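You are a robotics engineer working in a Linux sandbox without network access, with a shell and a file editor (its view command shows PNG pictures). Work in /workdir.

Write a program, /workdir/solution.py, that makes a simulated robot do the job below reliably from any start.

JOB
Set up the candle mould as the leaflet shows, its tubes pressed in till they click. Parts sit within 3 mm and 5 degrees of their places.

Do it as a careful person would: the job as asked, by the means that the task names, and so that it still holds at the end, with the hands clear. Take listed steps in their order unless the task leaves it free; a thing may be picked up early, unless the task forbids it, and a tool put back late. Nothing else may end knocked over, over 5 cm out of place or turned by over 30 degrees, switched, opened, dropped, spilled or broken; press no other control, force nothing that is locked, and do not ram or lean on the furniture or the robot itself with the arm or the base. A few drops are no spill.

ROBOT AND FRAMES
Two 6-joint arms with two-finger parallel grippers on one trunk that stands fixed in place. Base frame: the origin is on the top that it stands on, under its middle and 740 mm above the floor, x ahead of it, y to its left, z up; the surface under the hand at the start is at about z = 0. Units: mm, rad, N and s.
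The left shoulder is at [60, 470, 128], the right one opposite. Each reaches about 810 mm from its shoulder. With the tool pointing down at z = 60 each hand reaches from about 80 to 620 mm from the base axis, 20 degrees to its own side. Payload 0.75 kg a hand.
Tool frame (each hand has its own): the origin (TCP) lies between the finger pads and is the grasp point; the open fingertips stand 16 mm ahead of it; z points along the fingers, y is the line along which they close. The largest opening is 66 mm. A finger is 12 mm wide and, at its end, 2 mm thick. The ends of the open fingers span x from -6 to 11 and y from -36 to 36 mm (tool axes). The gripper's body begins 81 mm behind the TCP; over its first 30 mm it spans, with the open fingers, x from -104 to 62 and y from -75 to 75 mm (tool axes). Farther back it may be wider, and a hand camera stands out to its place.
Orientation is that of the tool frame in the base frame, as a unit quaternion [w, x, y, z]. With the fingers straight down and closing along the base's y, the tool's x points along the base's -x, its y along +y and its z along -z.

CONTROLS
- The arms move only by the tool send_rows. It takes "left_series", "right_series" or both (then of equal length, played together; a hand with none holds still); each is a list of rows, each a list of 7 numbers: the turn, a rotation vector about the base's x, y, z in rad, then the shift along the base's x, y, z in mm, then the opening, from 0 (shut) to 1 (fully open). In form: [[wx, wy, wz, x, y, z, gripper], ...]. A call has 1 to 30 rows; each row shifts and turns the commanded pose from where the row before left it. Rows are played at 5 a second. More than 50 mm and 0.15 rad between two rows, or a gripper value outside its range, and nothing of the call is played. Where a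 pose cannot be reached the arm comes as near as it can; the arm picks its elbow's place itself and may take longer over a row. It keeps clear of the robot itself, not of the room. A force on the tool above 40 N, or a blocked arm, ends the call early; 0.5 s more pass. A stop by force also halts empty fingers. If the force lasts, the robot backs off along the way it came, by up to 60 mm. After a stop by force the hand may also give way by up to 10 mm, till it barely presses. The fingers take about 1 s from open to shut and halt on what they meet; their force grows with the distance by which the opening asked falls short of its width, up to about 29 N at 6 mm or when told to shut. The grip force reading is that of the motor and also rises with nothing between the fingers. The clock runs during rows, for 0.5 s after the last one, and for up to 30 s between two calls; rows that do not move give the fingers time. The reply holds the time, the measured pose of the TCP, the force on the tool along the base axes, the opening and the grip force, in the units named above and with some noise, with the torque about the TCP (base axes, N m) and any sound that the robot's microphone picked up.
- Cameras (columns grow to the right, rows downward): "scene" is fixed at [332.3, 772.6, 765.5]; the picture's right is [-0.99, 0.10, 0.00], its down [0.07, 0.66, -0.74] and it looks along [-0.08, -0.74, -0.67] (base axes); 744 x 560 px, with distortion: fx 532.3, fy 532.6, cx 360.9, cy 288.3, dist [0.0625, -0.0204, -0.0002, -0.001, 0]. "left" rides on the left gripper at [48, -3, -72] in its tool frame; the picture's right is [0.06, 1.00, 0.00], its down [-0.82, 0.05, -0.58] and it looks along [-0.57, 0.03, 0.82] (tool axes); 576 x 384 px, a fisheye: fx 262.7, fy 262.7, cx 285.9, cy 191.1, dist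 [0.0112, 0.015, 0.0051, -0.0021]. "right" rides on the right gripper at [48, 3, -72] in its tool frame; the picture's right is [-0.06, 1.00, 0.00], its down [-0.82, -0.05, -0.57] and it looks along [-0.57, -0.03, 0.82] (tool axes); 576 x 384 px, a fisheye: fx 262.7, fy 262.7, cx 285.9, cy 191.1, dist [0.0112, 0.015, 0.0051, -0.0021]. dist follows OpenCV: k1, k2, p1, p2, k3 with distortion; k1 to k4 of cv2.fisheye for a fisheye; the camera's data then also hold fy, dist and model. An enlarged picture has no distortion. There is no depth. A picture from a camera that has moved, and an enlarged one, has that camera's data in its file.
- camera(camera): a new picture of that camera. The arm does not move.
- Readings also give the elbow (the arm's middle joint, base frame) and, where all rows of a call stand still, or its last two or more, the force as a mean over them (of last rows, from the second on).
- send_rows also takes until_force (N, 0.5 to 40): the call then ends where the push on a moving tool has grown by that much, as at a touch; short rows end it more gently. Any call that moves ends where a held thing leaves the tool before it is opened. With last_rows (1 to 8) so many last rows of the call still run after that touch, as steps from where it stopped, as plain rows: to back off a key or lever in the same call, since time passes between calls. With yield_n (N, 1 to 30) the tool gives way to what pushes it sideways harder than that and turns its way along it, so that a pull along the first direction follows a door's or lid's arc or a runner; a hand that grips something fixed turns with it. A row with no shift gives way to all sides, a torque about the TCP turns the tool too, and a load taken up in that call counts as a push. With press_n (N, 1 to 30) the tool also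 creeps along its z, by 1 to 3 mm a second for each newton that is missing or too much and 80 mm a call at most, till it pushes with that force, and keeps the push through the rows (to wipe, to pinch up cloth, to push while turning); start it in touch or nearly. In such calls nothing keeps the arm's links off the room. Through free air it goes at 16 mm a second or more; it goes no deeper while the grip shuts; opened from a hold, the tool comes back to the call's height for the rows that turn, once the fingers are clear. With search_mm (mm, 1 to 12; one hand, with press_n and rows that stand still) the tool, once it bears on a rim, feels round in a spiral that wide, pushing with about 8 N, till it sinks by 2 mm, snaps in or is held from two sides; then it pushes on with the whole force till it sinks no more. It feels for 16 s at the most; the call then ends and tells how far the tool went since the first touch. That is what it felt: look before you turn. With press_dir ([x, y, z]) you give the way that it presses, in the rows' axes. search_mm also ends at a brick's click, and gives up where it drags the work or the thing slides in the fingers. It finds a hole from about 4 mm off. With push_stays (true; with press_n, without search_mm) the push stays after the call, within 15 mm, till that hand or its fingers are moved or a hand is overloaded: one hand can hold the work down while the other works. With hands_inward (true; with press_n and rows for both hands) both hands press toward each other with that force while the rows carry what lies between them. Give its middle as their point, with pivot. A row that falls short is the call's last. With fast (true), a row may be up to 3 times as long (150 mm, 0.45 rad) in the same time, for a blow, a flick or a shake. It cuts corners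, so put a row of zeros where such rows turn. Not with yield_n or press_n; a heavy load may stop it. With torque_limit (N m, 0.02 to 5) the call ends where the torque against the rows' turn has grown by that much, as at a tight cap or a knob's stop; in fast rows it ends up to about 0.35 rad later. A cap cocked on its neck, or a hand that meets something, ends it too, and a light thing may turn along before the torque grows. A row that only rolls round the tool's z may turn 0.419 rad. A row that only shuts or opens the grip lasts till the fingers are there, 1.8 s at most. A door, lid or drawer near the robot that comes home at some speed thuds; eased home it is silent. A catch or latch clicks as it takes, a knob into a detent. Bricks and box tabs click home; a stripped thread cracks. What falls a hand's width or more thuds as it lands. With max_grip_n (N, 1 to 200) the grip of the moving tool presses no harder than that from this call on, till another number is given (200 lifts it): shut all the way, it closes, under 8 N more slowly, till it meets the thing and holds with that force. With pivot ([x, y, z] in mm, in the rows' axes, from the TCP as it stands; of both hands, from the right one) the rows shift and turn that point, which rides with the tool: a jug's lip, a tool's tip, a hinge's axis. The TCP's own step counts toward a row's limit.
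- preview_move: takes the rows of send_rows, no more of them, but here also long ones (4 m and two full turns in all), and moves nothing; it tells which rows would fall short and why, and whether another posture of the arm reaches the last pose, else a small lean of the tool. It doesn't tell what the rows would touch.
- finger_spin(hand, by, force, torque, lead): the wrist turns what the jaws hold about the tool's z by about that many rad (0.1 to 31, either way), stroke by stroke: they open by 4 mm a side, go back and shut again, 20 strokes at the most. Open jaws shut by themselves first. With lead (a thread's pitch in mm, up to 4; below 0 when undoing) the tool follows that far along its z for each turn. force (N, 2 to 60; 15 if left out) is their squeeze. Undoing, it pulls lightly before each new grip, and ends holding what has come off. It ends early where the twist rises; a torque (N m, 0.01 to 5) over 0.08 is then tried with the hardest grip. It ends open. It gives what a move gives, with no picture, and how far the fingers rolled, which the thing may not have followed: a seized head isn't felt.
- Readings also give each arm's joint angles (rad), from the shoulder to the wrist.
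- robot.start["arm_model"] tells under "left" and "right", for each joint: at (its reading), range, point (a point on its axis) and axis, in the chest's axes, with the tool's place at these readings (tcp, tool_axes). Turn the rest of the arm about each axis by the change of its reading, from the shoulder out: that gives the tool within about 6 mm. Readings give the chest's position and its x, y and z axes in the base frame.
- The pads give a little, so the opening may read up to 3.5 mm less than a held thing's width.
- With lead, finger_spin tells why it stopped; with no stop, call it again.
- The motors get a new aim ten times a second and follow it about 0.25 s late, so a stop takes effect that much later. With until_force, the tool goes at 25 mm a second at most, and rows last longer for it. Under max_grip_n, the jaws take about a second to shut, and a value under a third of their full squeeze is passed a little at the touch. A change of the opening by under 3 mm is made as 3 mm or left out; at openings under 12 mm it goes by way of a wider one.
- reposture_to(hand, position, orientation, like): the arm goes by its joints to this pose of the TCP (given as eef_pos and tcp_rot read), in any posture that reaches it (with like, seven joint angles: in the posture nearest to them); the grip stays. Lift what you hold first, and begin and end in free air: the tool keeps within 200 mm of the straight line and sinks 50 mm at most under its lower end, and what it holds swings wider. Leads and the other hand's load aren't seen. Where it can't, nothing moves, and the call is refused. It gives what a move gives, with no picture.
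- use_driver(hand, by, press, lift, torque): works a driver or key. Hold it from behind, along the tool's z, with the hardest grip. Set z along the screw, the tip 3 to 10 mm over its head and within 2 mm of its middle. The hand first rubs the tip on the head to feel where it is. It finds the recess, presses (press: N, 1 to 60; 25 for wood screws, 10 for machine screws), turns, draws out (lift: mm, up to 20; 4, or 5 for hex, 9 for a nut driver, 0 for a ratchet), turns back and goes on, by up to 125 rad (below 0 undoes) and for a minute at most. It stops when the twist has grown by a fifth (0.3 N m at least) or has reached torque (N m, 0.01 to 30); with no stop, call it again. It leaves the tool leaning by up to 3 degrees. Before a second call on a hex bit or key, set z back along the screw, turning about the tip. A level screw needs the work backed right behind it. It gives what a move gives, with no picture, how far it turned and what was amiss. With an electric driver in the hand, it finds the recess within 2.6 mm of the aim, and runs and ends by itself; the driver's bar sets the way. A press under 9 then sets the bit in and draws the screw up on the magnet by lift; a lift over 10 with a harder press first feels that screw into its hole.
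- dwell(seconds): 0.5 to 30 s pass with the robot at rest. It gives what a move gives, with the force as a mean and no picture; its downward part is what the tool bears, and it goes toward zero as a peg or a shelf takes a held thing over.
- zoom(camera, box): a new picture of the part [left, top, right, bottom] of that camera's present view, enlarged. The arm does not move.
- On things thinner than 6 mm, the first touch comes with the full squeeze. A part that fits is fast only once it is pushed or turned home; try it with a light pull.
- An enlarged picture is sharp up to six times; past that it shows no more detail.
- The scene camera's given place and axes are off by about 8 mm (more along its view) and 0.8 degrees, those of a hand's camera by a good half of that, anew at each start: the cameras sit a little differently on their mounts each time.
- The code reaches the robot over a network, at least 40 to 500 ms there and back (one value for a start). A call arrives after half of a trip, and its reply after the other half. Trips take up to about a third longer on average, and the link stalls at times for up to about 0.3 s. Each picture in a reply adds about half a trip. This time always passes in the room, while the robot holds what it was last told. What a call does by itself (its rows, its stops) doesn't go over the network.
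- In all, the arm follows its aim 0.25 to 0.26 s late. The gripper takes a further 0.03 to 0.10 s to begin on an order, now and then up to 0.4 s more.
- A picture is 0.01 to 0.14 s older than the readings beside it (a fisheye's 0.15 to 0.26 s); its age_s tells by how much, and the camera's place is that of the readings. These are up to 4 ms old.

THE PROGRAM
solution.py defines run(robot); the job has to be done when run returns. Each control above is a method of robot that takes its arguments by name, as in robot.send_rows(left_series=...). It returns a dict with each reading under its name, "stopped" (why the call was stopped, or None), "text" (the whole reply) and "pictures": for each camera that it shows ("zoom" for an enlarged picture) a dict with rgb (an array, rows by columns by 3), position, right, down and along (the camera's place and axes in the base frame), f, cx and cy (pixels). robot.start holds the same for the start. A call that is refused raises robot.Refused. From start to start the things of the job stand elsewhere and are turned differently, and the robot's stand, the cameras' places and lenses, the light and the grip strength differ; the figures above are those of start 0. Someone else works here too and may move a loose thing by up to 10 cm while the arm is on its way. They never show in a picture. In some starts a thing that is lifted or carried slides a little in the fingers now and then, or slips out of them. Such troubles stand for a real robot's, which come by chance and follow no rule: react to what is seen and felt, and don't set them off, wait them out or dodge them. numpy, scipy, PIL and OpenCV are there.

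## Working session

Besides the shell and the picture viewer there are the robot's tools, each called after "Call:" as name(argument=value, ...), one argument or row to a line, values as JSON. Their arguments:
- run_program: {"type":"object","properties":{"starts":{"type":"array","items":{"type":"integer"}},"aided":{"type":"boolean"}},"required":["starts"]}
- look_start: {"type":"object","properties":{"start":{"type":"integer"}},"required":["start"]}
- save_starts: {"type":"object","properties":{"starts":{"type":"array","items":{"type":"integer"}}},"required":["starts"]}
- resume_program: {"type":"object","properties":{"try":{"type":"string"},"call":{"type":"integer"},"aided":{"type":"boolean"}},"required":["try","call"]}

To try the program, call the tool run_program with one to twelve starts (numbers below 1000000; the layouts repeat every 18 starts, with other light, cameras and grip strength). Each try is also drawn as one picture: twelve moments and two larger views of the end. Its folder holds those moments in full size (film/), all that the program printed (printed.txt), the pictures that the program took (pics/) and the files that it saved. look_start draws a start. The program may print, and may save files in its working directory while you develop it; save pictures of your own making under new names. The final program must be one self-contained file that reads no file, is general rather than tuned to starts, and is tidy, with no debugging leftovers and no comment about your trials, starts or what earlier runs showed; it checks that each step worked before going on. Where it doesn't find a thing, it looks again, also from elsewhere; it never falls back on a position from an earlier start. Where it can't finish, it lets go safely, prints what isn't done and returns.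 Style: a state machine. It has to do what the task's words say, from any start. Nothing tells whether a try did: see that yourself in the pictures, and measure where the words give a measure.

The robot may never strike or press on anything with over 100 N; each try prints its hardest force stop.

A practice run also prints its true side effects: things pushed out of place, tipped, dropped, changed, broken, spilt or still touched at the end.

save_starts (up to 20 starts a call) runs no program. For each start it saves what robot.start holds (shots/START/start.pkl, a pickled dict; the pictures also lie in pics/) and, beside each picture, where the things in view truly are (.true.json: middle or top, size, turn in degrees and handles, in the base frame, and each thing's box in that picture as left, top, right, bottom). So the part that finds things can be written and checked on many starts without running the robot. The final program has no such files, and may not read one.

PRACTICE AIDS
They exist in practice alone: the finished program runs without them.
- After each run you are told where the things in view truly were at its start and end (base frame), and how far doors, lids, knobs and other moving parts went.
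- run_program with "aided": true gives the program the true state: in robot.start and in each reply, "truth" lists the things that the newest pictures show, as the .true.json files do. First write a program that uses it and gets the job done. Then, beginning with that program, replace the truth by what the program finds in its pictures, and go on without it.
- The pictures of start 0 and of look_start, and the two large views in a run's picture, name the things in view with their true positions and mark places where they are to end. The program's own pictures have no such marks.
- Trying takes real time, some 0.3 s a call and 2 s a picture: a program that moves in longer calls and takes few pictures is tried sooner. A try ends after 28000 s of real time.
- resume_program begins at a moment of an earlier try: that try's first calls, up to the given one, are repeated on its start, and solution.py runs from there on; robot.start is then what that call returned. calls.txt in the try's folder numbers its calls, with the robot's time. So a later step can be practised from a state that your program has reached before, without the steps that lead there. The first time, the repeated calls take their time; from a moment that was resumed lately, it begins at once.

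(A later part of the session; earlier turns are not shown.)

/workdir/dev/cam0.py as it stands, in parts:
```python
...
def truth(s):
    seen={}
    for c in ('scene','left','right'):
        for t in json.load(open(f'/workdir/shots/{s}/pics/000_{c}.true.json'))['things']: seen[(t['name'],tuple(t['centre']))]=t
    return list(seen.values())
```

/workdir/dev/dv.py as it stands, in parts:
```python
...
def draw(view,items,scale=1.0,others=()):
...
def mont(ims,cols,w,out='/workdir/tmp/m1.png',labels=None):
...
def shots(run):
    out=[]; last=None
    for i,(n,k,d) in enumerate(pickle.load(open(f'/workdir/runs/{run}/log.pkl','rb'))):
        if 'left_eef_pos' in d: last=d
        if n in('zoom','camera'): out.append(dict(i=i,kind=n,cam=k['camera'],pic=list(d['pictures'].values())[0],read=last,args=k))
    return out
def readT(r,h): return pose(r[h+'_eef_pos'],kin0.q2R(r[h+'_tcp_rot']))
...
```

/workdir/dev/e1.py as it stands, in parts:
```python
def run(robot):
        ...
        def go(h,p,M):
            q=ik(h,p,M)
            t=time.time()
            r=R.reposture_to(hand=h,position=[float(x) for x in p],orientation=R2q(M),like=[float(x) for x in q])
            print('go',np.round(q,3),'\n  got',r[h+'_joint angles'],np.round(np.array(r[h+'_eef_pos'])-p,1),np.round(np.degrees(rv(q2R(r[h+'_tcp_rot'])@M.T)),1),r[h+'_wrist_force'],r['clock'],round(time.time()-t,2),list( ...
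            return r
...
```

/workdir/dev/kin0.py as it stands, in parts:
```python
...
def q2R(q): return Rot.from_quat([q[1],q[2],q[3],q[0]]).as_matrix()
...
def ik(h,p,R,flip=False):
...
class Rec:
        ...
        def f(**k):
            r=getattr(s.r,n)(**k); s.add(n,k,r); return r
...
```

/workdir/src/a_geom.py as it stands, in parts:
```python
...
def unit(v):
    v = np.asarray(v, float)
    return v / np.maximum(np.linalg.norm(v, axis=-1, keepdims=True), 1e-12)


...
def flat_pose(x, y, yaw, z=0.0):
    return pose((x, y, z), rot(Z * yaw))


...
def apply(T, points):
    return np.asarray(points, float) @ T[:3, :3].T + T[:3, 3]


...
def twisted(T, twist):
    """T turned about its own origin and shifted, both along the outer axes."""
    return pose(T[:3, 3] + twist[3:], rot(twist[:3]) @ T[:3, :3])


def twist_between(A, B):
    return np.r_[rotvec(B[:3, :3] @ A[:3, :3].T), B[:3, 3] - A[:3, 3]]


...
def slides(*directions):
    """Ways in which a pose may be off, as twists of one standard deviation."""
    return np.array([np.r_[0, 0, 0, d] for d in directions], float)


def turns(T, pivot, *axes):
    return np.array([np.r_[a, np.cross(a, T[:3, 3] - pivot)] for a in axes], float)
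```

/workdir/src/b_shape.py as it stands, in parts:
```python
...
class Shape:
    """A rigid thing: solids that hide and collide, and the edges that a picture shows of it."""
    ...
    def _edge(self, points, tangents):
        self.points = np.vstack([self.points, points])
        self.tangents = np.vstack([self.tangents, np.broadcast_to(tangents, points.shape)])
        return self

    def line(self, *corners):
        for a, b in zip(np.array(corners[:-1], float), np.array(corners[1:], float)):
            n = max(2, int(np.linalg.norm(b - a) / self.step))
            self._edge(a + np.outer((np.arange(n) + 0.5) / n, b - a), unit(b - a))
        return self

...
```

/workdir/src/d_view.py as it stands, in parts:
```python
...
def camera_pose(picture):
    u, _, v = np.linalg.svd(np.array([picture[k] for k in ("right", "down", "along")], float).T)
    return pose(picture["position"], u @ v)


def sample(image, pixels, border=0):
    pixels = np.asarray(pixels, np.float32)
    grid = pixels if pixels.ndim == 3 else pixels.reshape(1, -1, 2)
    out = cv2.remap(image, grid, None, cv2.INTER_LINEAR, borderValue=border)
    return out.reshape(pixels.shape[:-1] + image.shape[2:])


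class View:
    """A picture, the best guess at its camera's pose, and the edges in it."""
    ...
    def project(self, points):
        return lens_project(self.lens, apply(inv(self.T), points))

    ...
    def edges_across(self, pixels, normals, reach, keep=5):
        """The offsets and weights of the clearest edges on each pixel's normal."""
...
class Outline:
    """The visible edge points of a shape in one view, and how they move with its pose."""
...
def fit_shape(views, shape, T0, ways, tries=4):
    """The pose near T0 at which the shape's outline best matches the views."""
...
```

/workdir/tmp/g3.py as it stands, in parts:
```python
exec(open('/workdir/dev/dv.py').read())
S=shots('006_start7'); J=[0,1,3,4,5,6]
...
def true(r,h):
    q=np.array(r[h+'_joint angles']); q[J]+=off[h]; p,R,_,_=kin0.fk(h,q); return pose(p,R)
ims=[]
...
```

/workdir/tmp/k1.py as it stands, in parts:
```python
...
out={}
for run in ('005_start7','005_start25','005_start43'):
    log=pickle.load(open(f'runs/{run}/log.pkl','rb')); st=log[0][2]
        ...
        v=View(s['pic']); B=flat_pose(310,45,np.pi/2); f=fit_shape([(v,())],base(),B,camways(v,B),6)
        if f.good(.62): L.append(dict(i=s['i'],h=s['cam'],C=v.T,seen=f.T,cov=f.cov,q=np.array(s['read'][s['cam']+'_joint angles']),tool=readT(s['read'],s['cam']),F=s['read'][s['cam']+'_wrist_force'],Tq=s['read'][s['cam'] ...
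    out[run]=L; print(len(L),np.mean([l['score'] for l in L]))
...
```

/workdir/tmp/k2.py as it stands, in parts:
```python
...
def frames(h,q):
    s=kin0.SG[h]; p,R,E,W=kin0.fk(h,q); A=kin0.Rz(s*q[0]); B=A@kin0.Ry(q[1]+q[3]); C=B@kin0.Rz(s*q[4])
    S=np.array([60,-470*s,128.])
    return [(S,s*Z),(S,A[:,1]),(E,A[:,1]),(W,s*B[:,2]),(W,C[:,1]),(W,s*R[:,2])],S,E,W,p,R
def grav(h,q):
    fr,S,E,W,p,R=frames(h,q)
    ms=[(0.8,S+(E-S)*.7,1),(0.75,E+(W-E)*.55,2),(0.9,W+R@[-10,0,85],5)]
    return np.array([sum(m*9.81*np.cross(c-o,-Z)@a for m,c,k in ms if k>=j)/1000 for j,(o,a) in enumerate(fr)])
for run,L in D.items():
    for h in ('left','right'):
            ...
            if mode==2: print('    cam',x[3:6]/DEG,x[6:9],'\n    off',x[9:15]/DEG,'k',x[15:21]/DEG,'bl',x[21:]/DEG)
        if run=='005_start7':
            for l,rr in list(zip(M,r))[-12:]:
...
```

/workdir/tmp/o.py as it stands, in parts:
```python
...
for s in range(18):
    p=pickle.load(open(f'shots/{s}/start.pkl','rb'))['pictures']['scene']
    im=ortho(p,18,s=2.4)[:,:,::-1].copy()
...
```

View /workdir/tmp/m1.png

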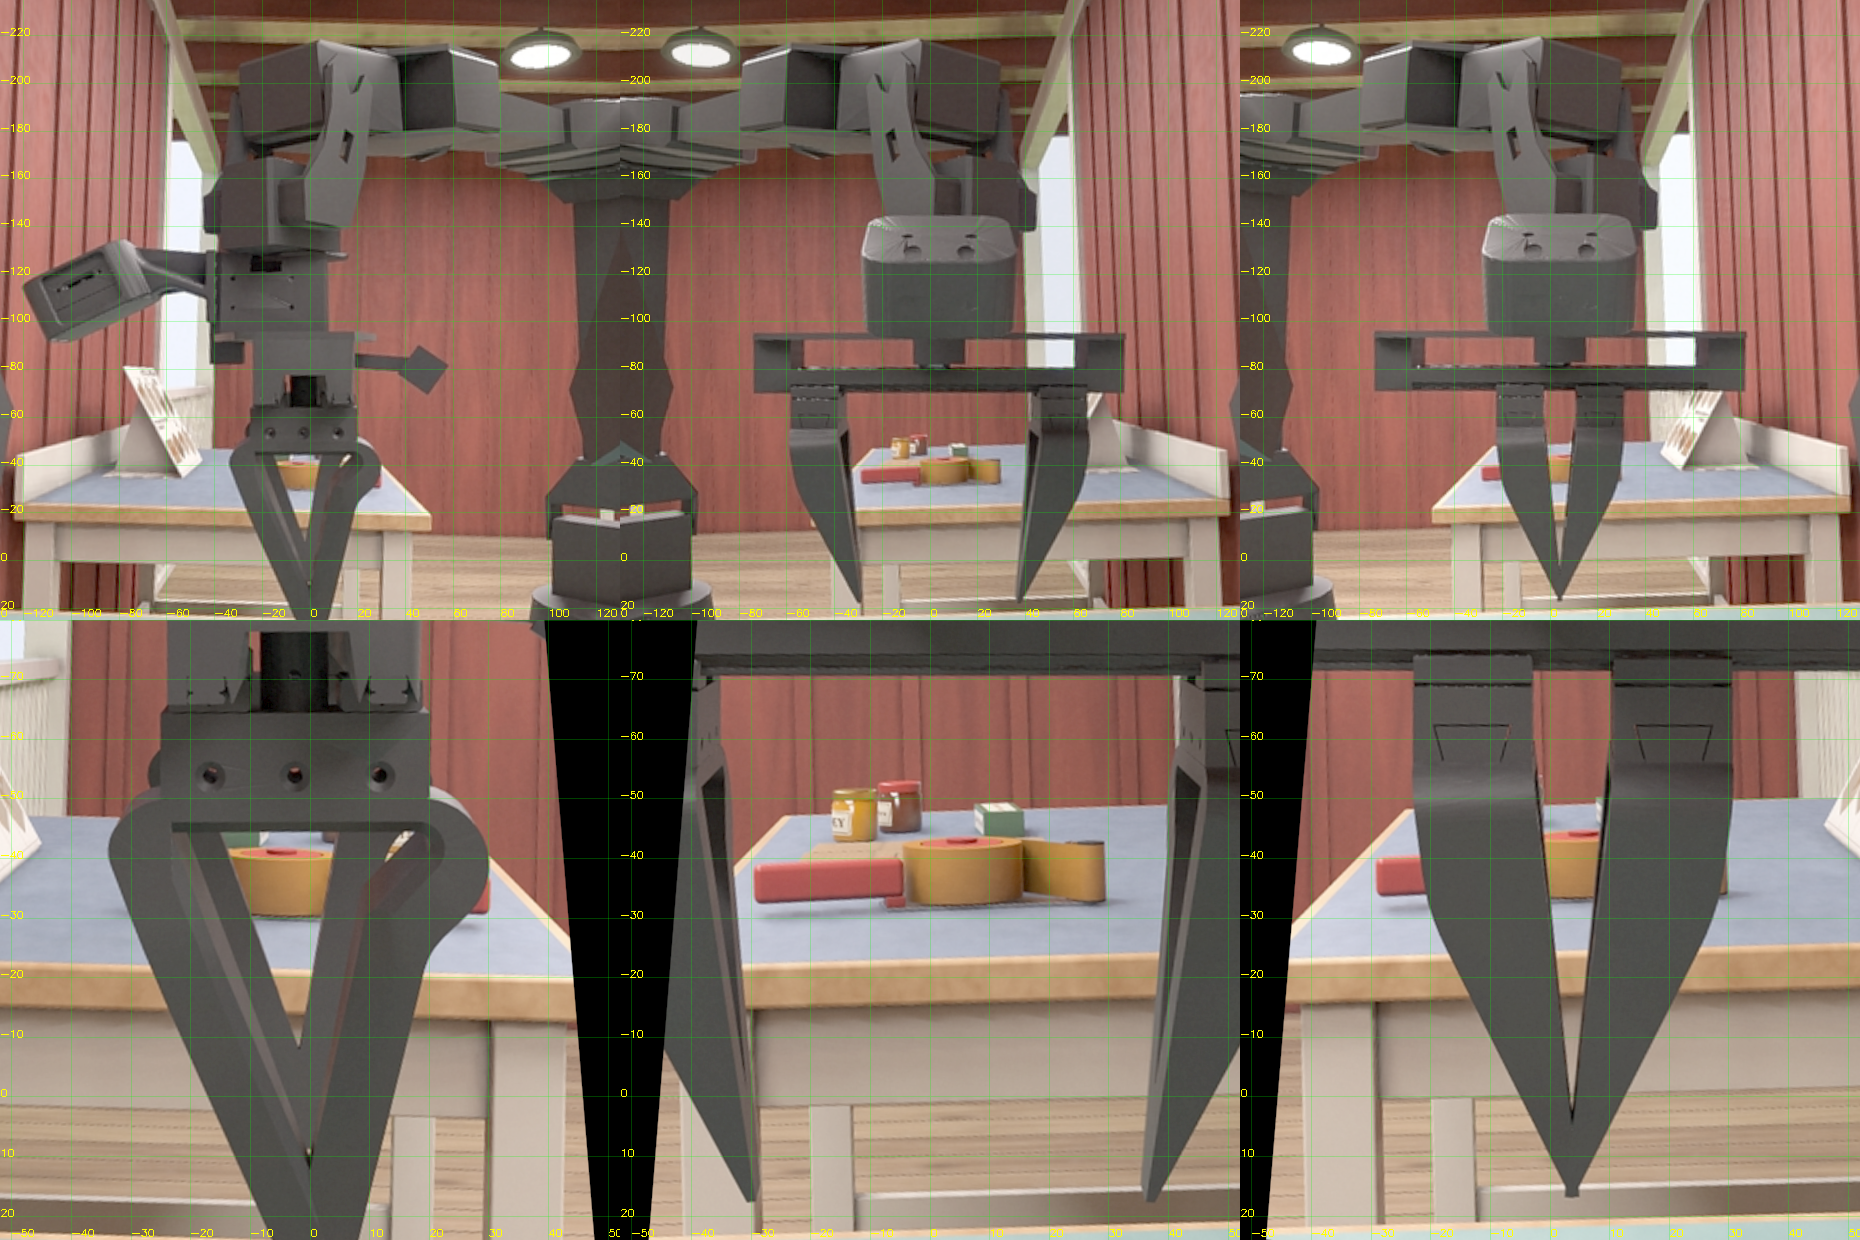

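```bash
cd /workdir; cat > tmp/g4.py <<'E'
exec(open('/workdir/dev/dv.py').read())
from scipy.optimize import least_squares
CAM={('7','left'):(-.14,-.05,-.03,1.11,.04,-7.41),('7','right'):(.17,-.18,-.07,-4.96,-3.46,.91),('25','left'):(.14,-.09,-.01,-8.56,1.85,10.02),('25','right'):(.37,0,0,-.74,1.52,3.31),('43','left'):(.26,-.05,-.05,4.49,-1.18,-7.27),('43','right'):(.49,-.22,-.15,1.81,-1.7,-9.26)}
def nominal(h):
    s=1 if h=='right' else -1
    return camera_pose(dict(position=[48,3*s,-72],right=[-0.058*s,0.998,0.0],down=[-0.818,-0.047*s,-0.573],along=[-0.572,-0.033*s,0.82]))
def fing(g,gap):
    s=Shape(1.0)
    def ln(a,b,n): 
        a,b=np.array(a,float),np.array(b,float); s._edge(a+np.outer((np.arange(n)+.5)/n,b-a),unit(b-a))
    for k in (-1,1):
        P=lambda x,y,z:(x,k*(gap/2+y),z)
        ln(P(g['x1'],g['y0'],g['z0']),P(g['x0'],g['y0'],g['z0']),12)
        ln(P(g['x0'],g['y0'],g['z0']),P(g['xb'],g['yb'],-25),30)
        ln(P(g['x1'],g['yt'],g['z0']),P(g['xc'],g['yc'],-12),24)
    return s
g=dict(x1=5,x0=-5,y0=0,z0=16,xb=-21,yb=3,yt=1.2,xc=14,yc=14.5)
sets=[]
for run in ('7','25','43'):
    S=[s for s in shots('005_start'+run) if s['kind']=='zoom'][-10:]
    for h in ('left','right'):
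        M=[s for s in S if s['cam']==h]; e=np.array(CAM[run,h]); e[:3]*=DEG
        TC=inv(readT(M[0]['read'],h))@camera_pose(M[0]['pic']); print(twist_between(nominal(h),TC)*[57,57,57,1,1,1],[s['read'][h+'_opening'] for s in M])
        C=TC@twisted(np.eye(4),e)
        sets.append((C,[(View(s['pic'],C),s['read'][h+'_opening']) for s in M]))
W=np.vstack([turns(np.eye(4),[48,0,-72],X*.1*DEG,Y*.1*DEG,Z*.1*DEG),slides(X*2,Y*2,Z*2)])
items=[]
for C,vs in sets:
    v,gap=vs[0]; f=fit_shape([(v,())],fing(g,gap),np.eye(4),W*2); items.append(f.T)
keys=list(g)
for blur in (8,6,4,3,2,1.5,1,1,1):
    rows=[];rhs=[]
    for i,(C,vs) in enumerate(sets):
        for v,gap in vs[:4]:
            T=items[i]; sh=fing(g,gap); o=Outline(v,sh,T); idx=cKDTree(apply(T,sh.points)).query(o.points)[1]
            A=np.zeros((len(idx),len(keys)+6*len(sets)))
            for j,k in enumerate(keys): A[:,j]=((v.project(apply(T,fing({**g,k:g[k]+1e-3},gap).points[idx]))-o.pixels)*o.normals).sum(1)/1e-3
            A[:,len(keys)+6*i:len(keys)+6*i+6]=o.across
            wh,we=v.edges_across(o.pixels,o.normals,int(2.5*blur+3)); be=we**3*np.exp(-wh**2/(2*blur**2)); shr=be/(be.sum(1,keepdims=True)+.1); w=shr.sum(1)+1e-6
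            rows.append(A*np.sqrt(w)[:,None]); rhs.append((shr*wh).sum(1)/np.sqrt(w))
        Wi=np.linalg.inv(W.T); A=np.zeros((6,len(keys)+6*len(sets))); A[:,len(keys)+6*i:len(keys)+6*i+6]=Wi; rows.append(A); rhs.append(-Wi@twist_between(np.eye(4),items[i]))
    A=np.vstack(rows); b=np.concatenate(rhs); d=np.linalg.solve(A.T@A+1e-2*np.eye(A.shape[1]),A.T@b)
    for j,k in enumerate(keys): g[k]+=d[j]
    for i in range(len(sets)): items[i]=twisted(items[i],d[len(keys)+6*i:][:6])
print({k:round(float(x),2) for k,x in g.items()},b.std())
for T in items: print(twist_between(np.eye(4),T)*[57,57,57,1,1,1])
mont([draw(sets[i][1][j][0],[(fing(g,sets[i][1][j][1]),items[i])]) for i,j in ((0,0),(1,2),(2,0),(5,4))],4,480)
E
python3 tmp/g4.py
```

```text
[-0.09 -0.11 -0.14 -0.57  0.5  -0.02] [66.0, 53.0, 26.0, 16.0, 0.0]
[-0.12 -0.17  0.08 -0.09  0.12  0.26] [66.0, 53.0, 26.0, 17.0, 0.0]
[-0.02 -0.15 -0.06  0.11 -0.32 -0.17] [65.9, 52.9, 25.9, 15.9, 0.0]
[ 0.06 -0.16  0.13 -1.01 -0.14 -0.35] [65.9, 52.9, 25.9, 17.0, 0.0]
[ 0.09 -0.11 -0.15  0.2  -0.12  0.01] [65.9, 53.0, 26.1, 16.0, 0.0]
[ 0.1  -0.15  0.06 -0.78  0.   -0.39] [65.9, 53.0, 26.1, 17.2, 0.0]
{'x1': 8.32, 'x0': -1.55, 'y0': -0.06, 'z0': 15.5, 'xb': -16.39, 'yb': 4.06, 'yt': 1.58, 'xc': 13.67, 'yc': 13.94} 0.2521281858777356
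[-0.05 -0.05  0.25 -0.1   0.61  0.17]
[-0.2   0.04 -0.02  0.02  0.28  1.11]
[ 0.19  0.09 -0.05  0.46 -0.44 -0.83]
[-0.08 -0.03  0.34 -0.36 -0.03 -0.84]
[ 0.09 -0.04  0.22  0.56 -0.17  0.49]
[-0.05 -0.01  0.01 -0.57 -0.05 -0.1 ]
```

View /workdir/tmp/m1.png

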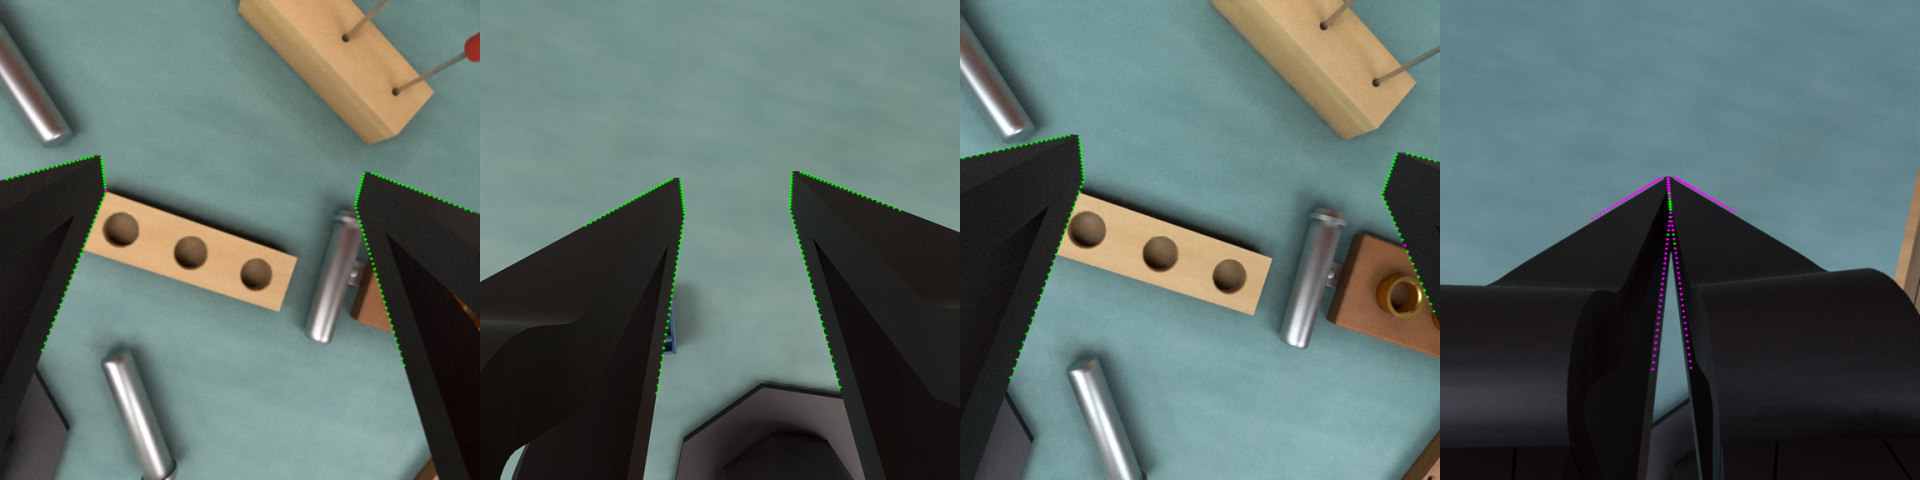

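```bash
cd /workdir; cat > tmp/k3.py <<'E'
exec(open('/workdir/dev/dv.py').read())
src=open('tmp/k2.py').read(); exec(src[src.index('J=[0'):src.index('for run,L in')])
for run in ('005_start7','005_start43'):
  log=pickle.load(open(f'runs/{run}/log.pkl','rb'))
  for h in ('left','right'):
    A=[]; prev=None
    for i,(n,k,d) in enumerate(log[:-1]):
        if n=='reposture_to' and k['hand']==h:
            c=kin0.ik(h,k['position'],kin0.q2R(k['orientation']))
            r=log[i+1][2] if log[i+1][0]=='dwell' else d
            q=np.array(r[h+'_joint angles'])
            if prev is not None and np.abs(q-c).max()<.1 and q[5]>.3:
                fr,S,E,W,p,R=frames(h,q); F=np.array(r.get(h+'_mean force',r[h+'_wrist_force'])); Tq=np.array(r[h+'_wrist_torque'])
                tau=np.array([np.cross(p-o,F)@a/1000+Tq@a for o,a in fr])
                A.append(np.r_[(c-q)[J],(c-prev)[J],grav(h,q),tau])
            prev=q
    A=np.array(A); print(run,h,len(A))
    for j in range(6):
        e,dq,g,tau=A[:,j],A[:,6+j],A[:,12+j],A[:,18+j]; m=np.abs(dq)>.03; s=np.sign(dq)
        Xm=np.c_[np.ones(len(e)),g,s,s*np.abs(g)][m]; c=np.linalg.lstsq(Xm,e[m],rcond=None)[0]
        X2=np.c_[tau,np.ones(len(e)),g]; c2=np.linalg.lstsq(X2,e,rcond=None)[0]
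        print(' j',j,m.sum(),'mrad: const,g,sign,sign|g|',c*1e3,'res',round((e[m]-Xm@c).std()*1e3,2),' g range',np.array([g.min(),g.max()]),'| e~tau,1,g',c2*1e3,'res',round((e-X2@c2).std()*1e3,2))
E
python3 tmp/k3.py
```

```text
Traceback (most recent call last):
  File "/workdir/tmp/k3.py", line 12, in <module>
    if prev is not None and np.abs(q-c).max()<.1 and q[5]>.3:
                                   ~^~
TypeError: unsupported operand type(s) for -: 'float' and 'NoneType'
```

```bash
cd /workdir; sed -i 's/if prev is not None and np/if prev is not None and c is not None and np/' tmp/k3.py; python3 tmp/k3.py
```

```text
005_start7 left 117
 j 0 37 mrad: const,g,sign,sign|g| [-0.22  0.    4.34  0.  ] res 1.73  g range [0. 0.] | e~tau,1,g [-4.22  0.65  0.  ] res 3.45
 j 1 87 mrad: const,g,sign,sign|g| [-3.37 -2.07  1.98  1.51] res 1.48  g range [0.64 9.34] | e~tau,1,g [-2.31 -5.65 -1.51] res 8.78
 j 2 115 mrad: const,g,sign,sign|g| [-1.19 -2.4   6.77  0.87] res 2.26  g range [3.17 4.25] | e~tau,1,g [-4.35 21.64 -8.  ] res 3.79
 j 3 63 mrad: const,g,sign,sign|g| [ 1.12 -3.8   6.11 -1.87] res 5.75  g range [-0.55  0.44] | e~tau,1,g [ 8.61  0.22 -7.81] res 5.72
 j 4 114 mrad: const,g,sign,sign|g| [ 0.04 -6.3   3.56 -1.25] res 2.72  g range [-0.62  0.51] | e~tau,1,g [ 1.76 -0.14 -5.24] res 3.63
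 j 5 76 mrad: const,g,sign,sign|g| [   0.16 -161.41    6.24  -24.1 ] res 5.49  g range [-0.04  0.03] | e~tau,1,g [ -55.42    0.87 -120.17] res 5.85
005_start7 right 93
 j 0 27 mrad: const,g,sign,sign|g| [0.33 0.   5.01 0.  ] res 2.33  g range [0. 0.] | e~tau,1,g [-5.79  1.4   0.  ] res 4.25
 j 1 58 mrad: const,g,sign,sign|g| [-0.96 -2.37  1.6   1.57] res 2.14  g range [-0.97  9.21] | e~tau,1,g [-3.42 -3.1  -1.74] res 9.13
 j 2 91 mrad: const,g,sign,sign|g| [-9.13 -0.61 12.19 -0.76] res 3.3  g range [3.24 4.31] | e~tau,1,g [-4.69  4.2  -3.92] res 4.0
 j 3 58 mrad: const,g,sign,sign|g| [ 0.36 -2.26  4.07  3.57] res 5.09  g range [-0.5  0.6] | e~tau,1,g [ 8.57  0.89 -5.76] res 5.36
 j 4 85 mrad: const,g,sign,sign|g| [ 1.62 -6.96  3.15  0.66] res 2.97  g range [-0.45  0.51] | e~tau,1,g [ 2.04  1.49 -5.46] res 3.65
 j 5 64 mrad: const,g,sign,sign|g| [   0.34 -130.38    6.83   -3.3 ] res 5.07  g range [-0.06  0.02] | e~tau,1,g [ -72.69    0.91 -122.43] res 5.97
005_start43 left 116
 j 0 37 mrad: const,g,sign,sign|g| [-0.45  0.    3.83  0.  ] res 2.11  g range [0. 0.] | e~tau,1,g [-3.35  0.35  0.  ] res 3.61
 j 1 89 mrad: const,g,sign,sign|g| [-1.52 -2.35  2.51  1.41] res 1.58  g range [0.62 9.33] | e~tau,1,g [-2.62 -4.28 -1.7 ] res 8.74
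 j 2 115 mrad: const,g,sign,sign|g| [-0.4  -2.68 -5.62  3.95] res 2.6  g range [3.17 4.25] | e~tau,1,g [-4.3  15.18 -6.47] res 3.89
 j 3 63 mrad: const,g,sign,sign|g| [ 0.8  -5.22  2.76  5.48] res 3.78  g range [-0.55  0.44] | e~tau,1,g [ 7.2   0.62 -7.48] res 4.24
 j 4 113 mrad: const,g,sign,sign|g| [ 0.13 -4.46  2.98  1.38] res 2.89  g range [-0.62  0.49] | e~tau,1,g [ 1.59  0.04 -4.27] res 3.77
 j 5 73 mrad: const,g,sign,sign|g| [ -0.24 -84.65   5.93  -2.78] res 4.63  g range [-0.04  0.03] | e~tau,1,g [-69.16   0.17 -21.13] res 4.67
005_start43 right 93
 j 0 27 mrad: const,g,sign,sign|g| [-0.17  0.    5.28  0.  ] res 2.05  g range [0. 0.] | e~tau,1,g [-3.81  1.37  0.  ] res 4.45
 j 1 57 mrad: const,g,sign,sign|g| [-2.77 -2.04  0.99  1.71] res 2.58  g range [-0.96  9.19] | e~tau,1,g [-4.02 -4.22 -1.53] res 9.09
 j 2 90 mrad: const,g,sign,sign|g| [-30.04   4.67  27.69  -4.52] res 4.14  g range [3.23 4.3 ] | e~tau,1,g [ -4.98 -20.86   2.47] res 5.65
 j 3 57 mrad: const,g,sign,sign|g| [-0.24 -7.58  3.79  4.09] res 2.84  g range [-0.5  0.6] | e~tau,1,g [  8.09   0.78 -11.34] res 4.37
 j 4 85 mrad: const,g,sign,sign|g| [  1.97 -12.25   3.81  -0.44] res 4.01  g range [-0.45  0.52] | e~tau,1,g [ 2.14  1.4  -8.1 ] res 4.89
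 j 5 63 mrad: const,g,sign,sign|g| [  0.59 -33.46   7.02   1.25] res 3.91  g range [-0.06  0.02] | e~tau,1,g [-73.35   0.91  19.25] res 5.21
```

```bash
cd /workdir; cat > tmp/g5.py <<'E'
exec(open('/workdir/dev/dv.py').read())
import json, cam0
from scipy.optimize import least_squares
def calib(s):
    p=pickle.load(open(f'shots/{s}/start.pkl','rb'))['pictures']['scene']; v=View(p); Ps=[];Us=[]
    th=json.load(open(f'shots/{s}/pics/000_scene.true.json'))['things']
    def res(x):
        v.T=twisted(camera_pose(p),x); r=[]
        for t in th:
            if t['name'] in('mould tube','leaflet'): continue
            c=np.array([[a,b,d] for a in(-.5,.5) for b in(-.5,.5) for d in (-.5,.5)])*t['size']
            uv=v.project(apply(flat_pose(*t['centre'][:2],t['yaw']*DEG,t['centre'][2]),c)); r+=list((uv.min(0)+uv.max(0))/2-(np.array(t['box'][:2])+t['box'][2:])/2)
        return np.r_[r,x[:3]/.014,x[3:]/10]
    x=least_squares(res,np.zeros(6),loss='soft_l1').x; res(x); return v
ims=[]
for s,plane in ((12,'y0'),(3,'y0'),(6,'y0'),(1,'y0')):
    v=calib(s); n=480;k=2.0
    a,z=np.meshgrid(-500+k*np.arange(n),900-k*np.arange(n)); P=np.stack([a,0*a,z],-1)
    im=sample(v.rgb,v.project(P))[:,:,::-1]; im=(255*(im/255.)**0.6).astype(np.uint8)
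    for t in range(-500,1000,100):
        x=int((t+500)/k); y=int((900-t)/k); ov=im.copy()
        cv2.line(ov,(x,0),(x,n),(0,255,0),1); cv2.line(ov,(0,y),(n,y),(0,255,0),1); im=cv2.addWeighted(im,.7,ov,.3,0)
        cv2.putText(im,str(t),(x,n-4),0,.35,(0,255,255)); cv2.putText(im,str(t),(0,y),0,.35,(0,255,255))
    ims.append(im)
for s in (3,5,11,14):
    v=calib(s); t=[t for t in cam0.truth(s) if t['name']=='leaflet'][0]; T=flat_pose(*t['centre'][:2],t['yaw']*DEG)
    im=v.rgb[:,:,::-1].copy()
    for x in (-210,210):
        cv2.polylines(im,[v.project(apply(T,[(x,-96.5,0),(x,27,265),(x,96.5,0)])).astype(np.int32)],True,(0,255,0))
    for c,r,z in (((60,470),110,15),((60,470),65,100),((60,-470),110,15),((60,-470),65,100),((0,0),50,50)):
        a=np.linspace(0,6.3,30); cv2.polylines(im,[v.project(np.c_[c[0]+r*np.cos(a),c[1]+r*np.sin(a),0*a+z]).astype(np.int32)],True,(255,0,255))
    ims.append(im)
mont(ims,4,490)
E
python3 tmp/g5.py
```

```text
(no output)
```

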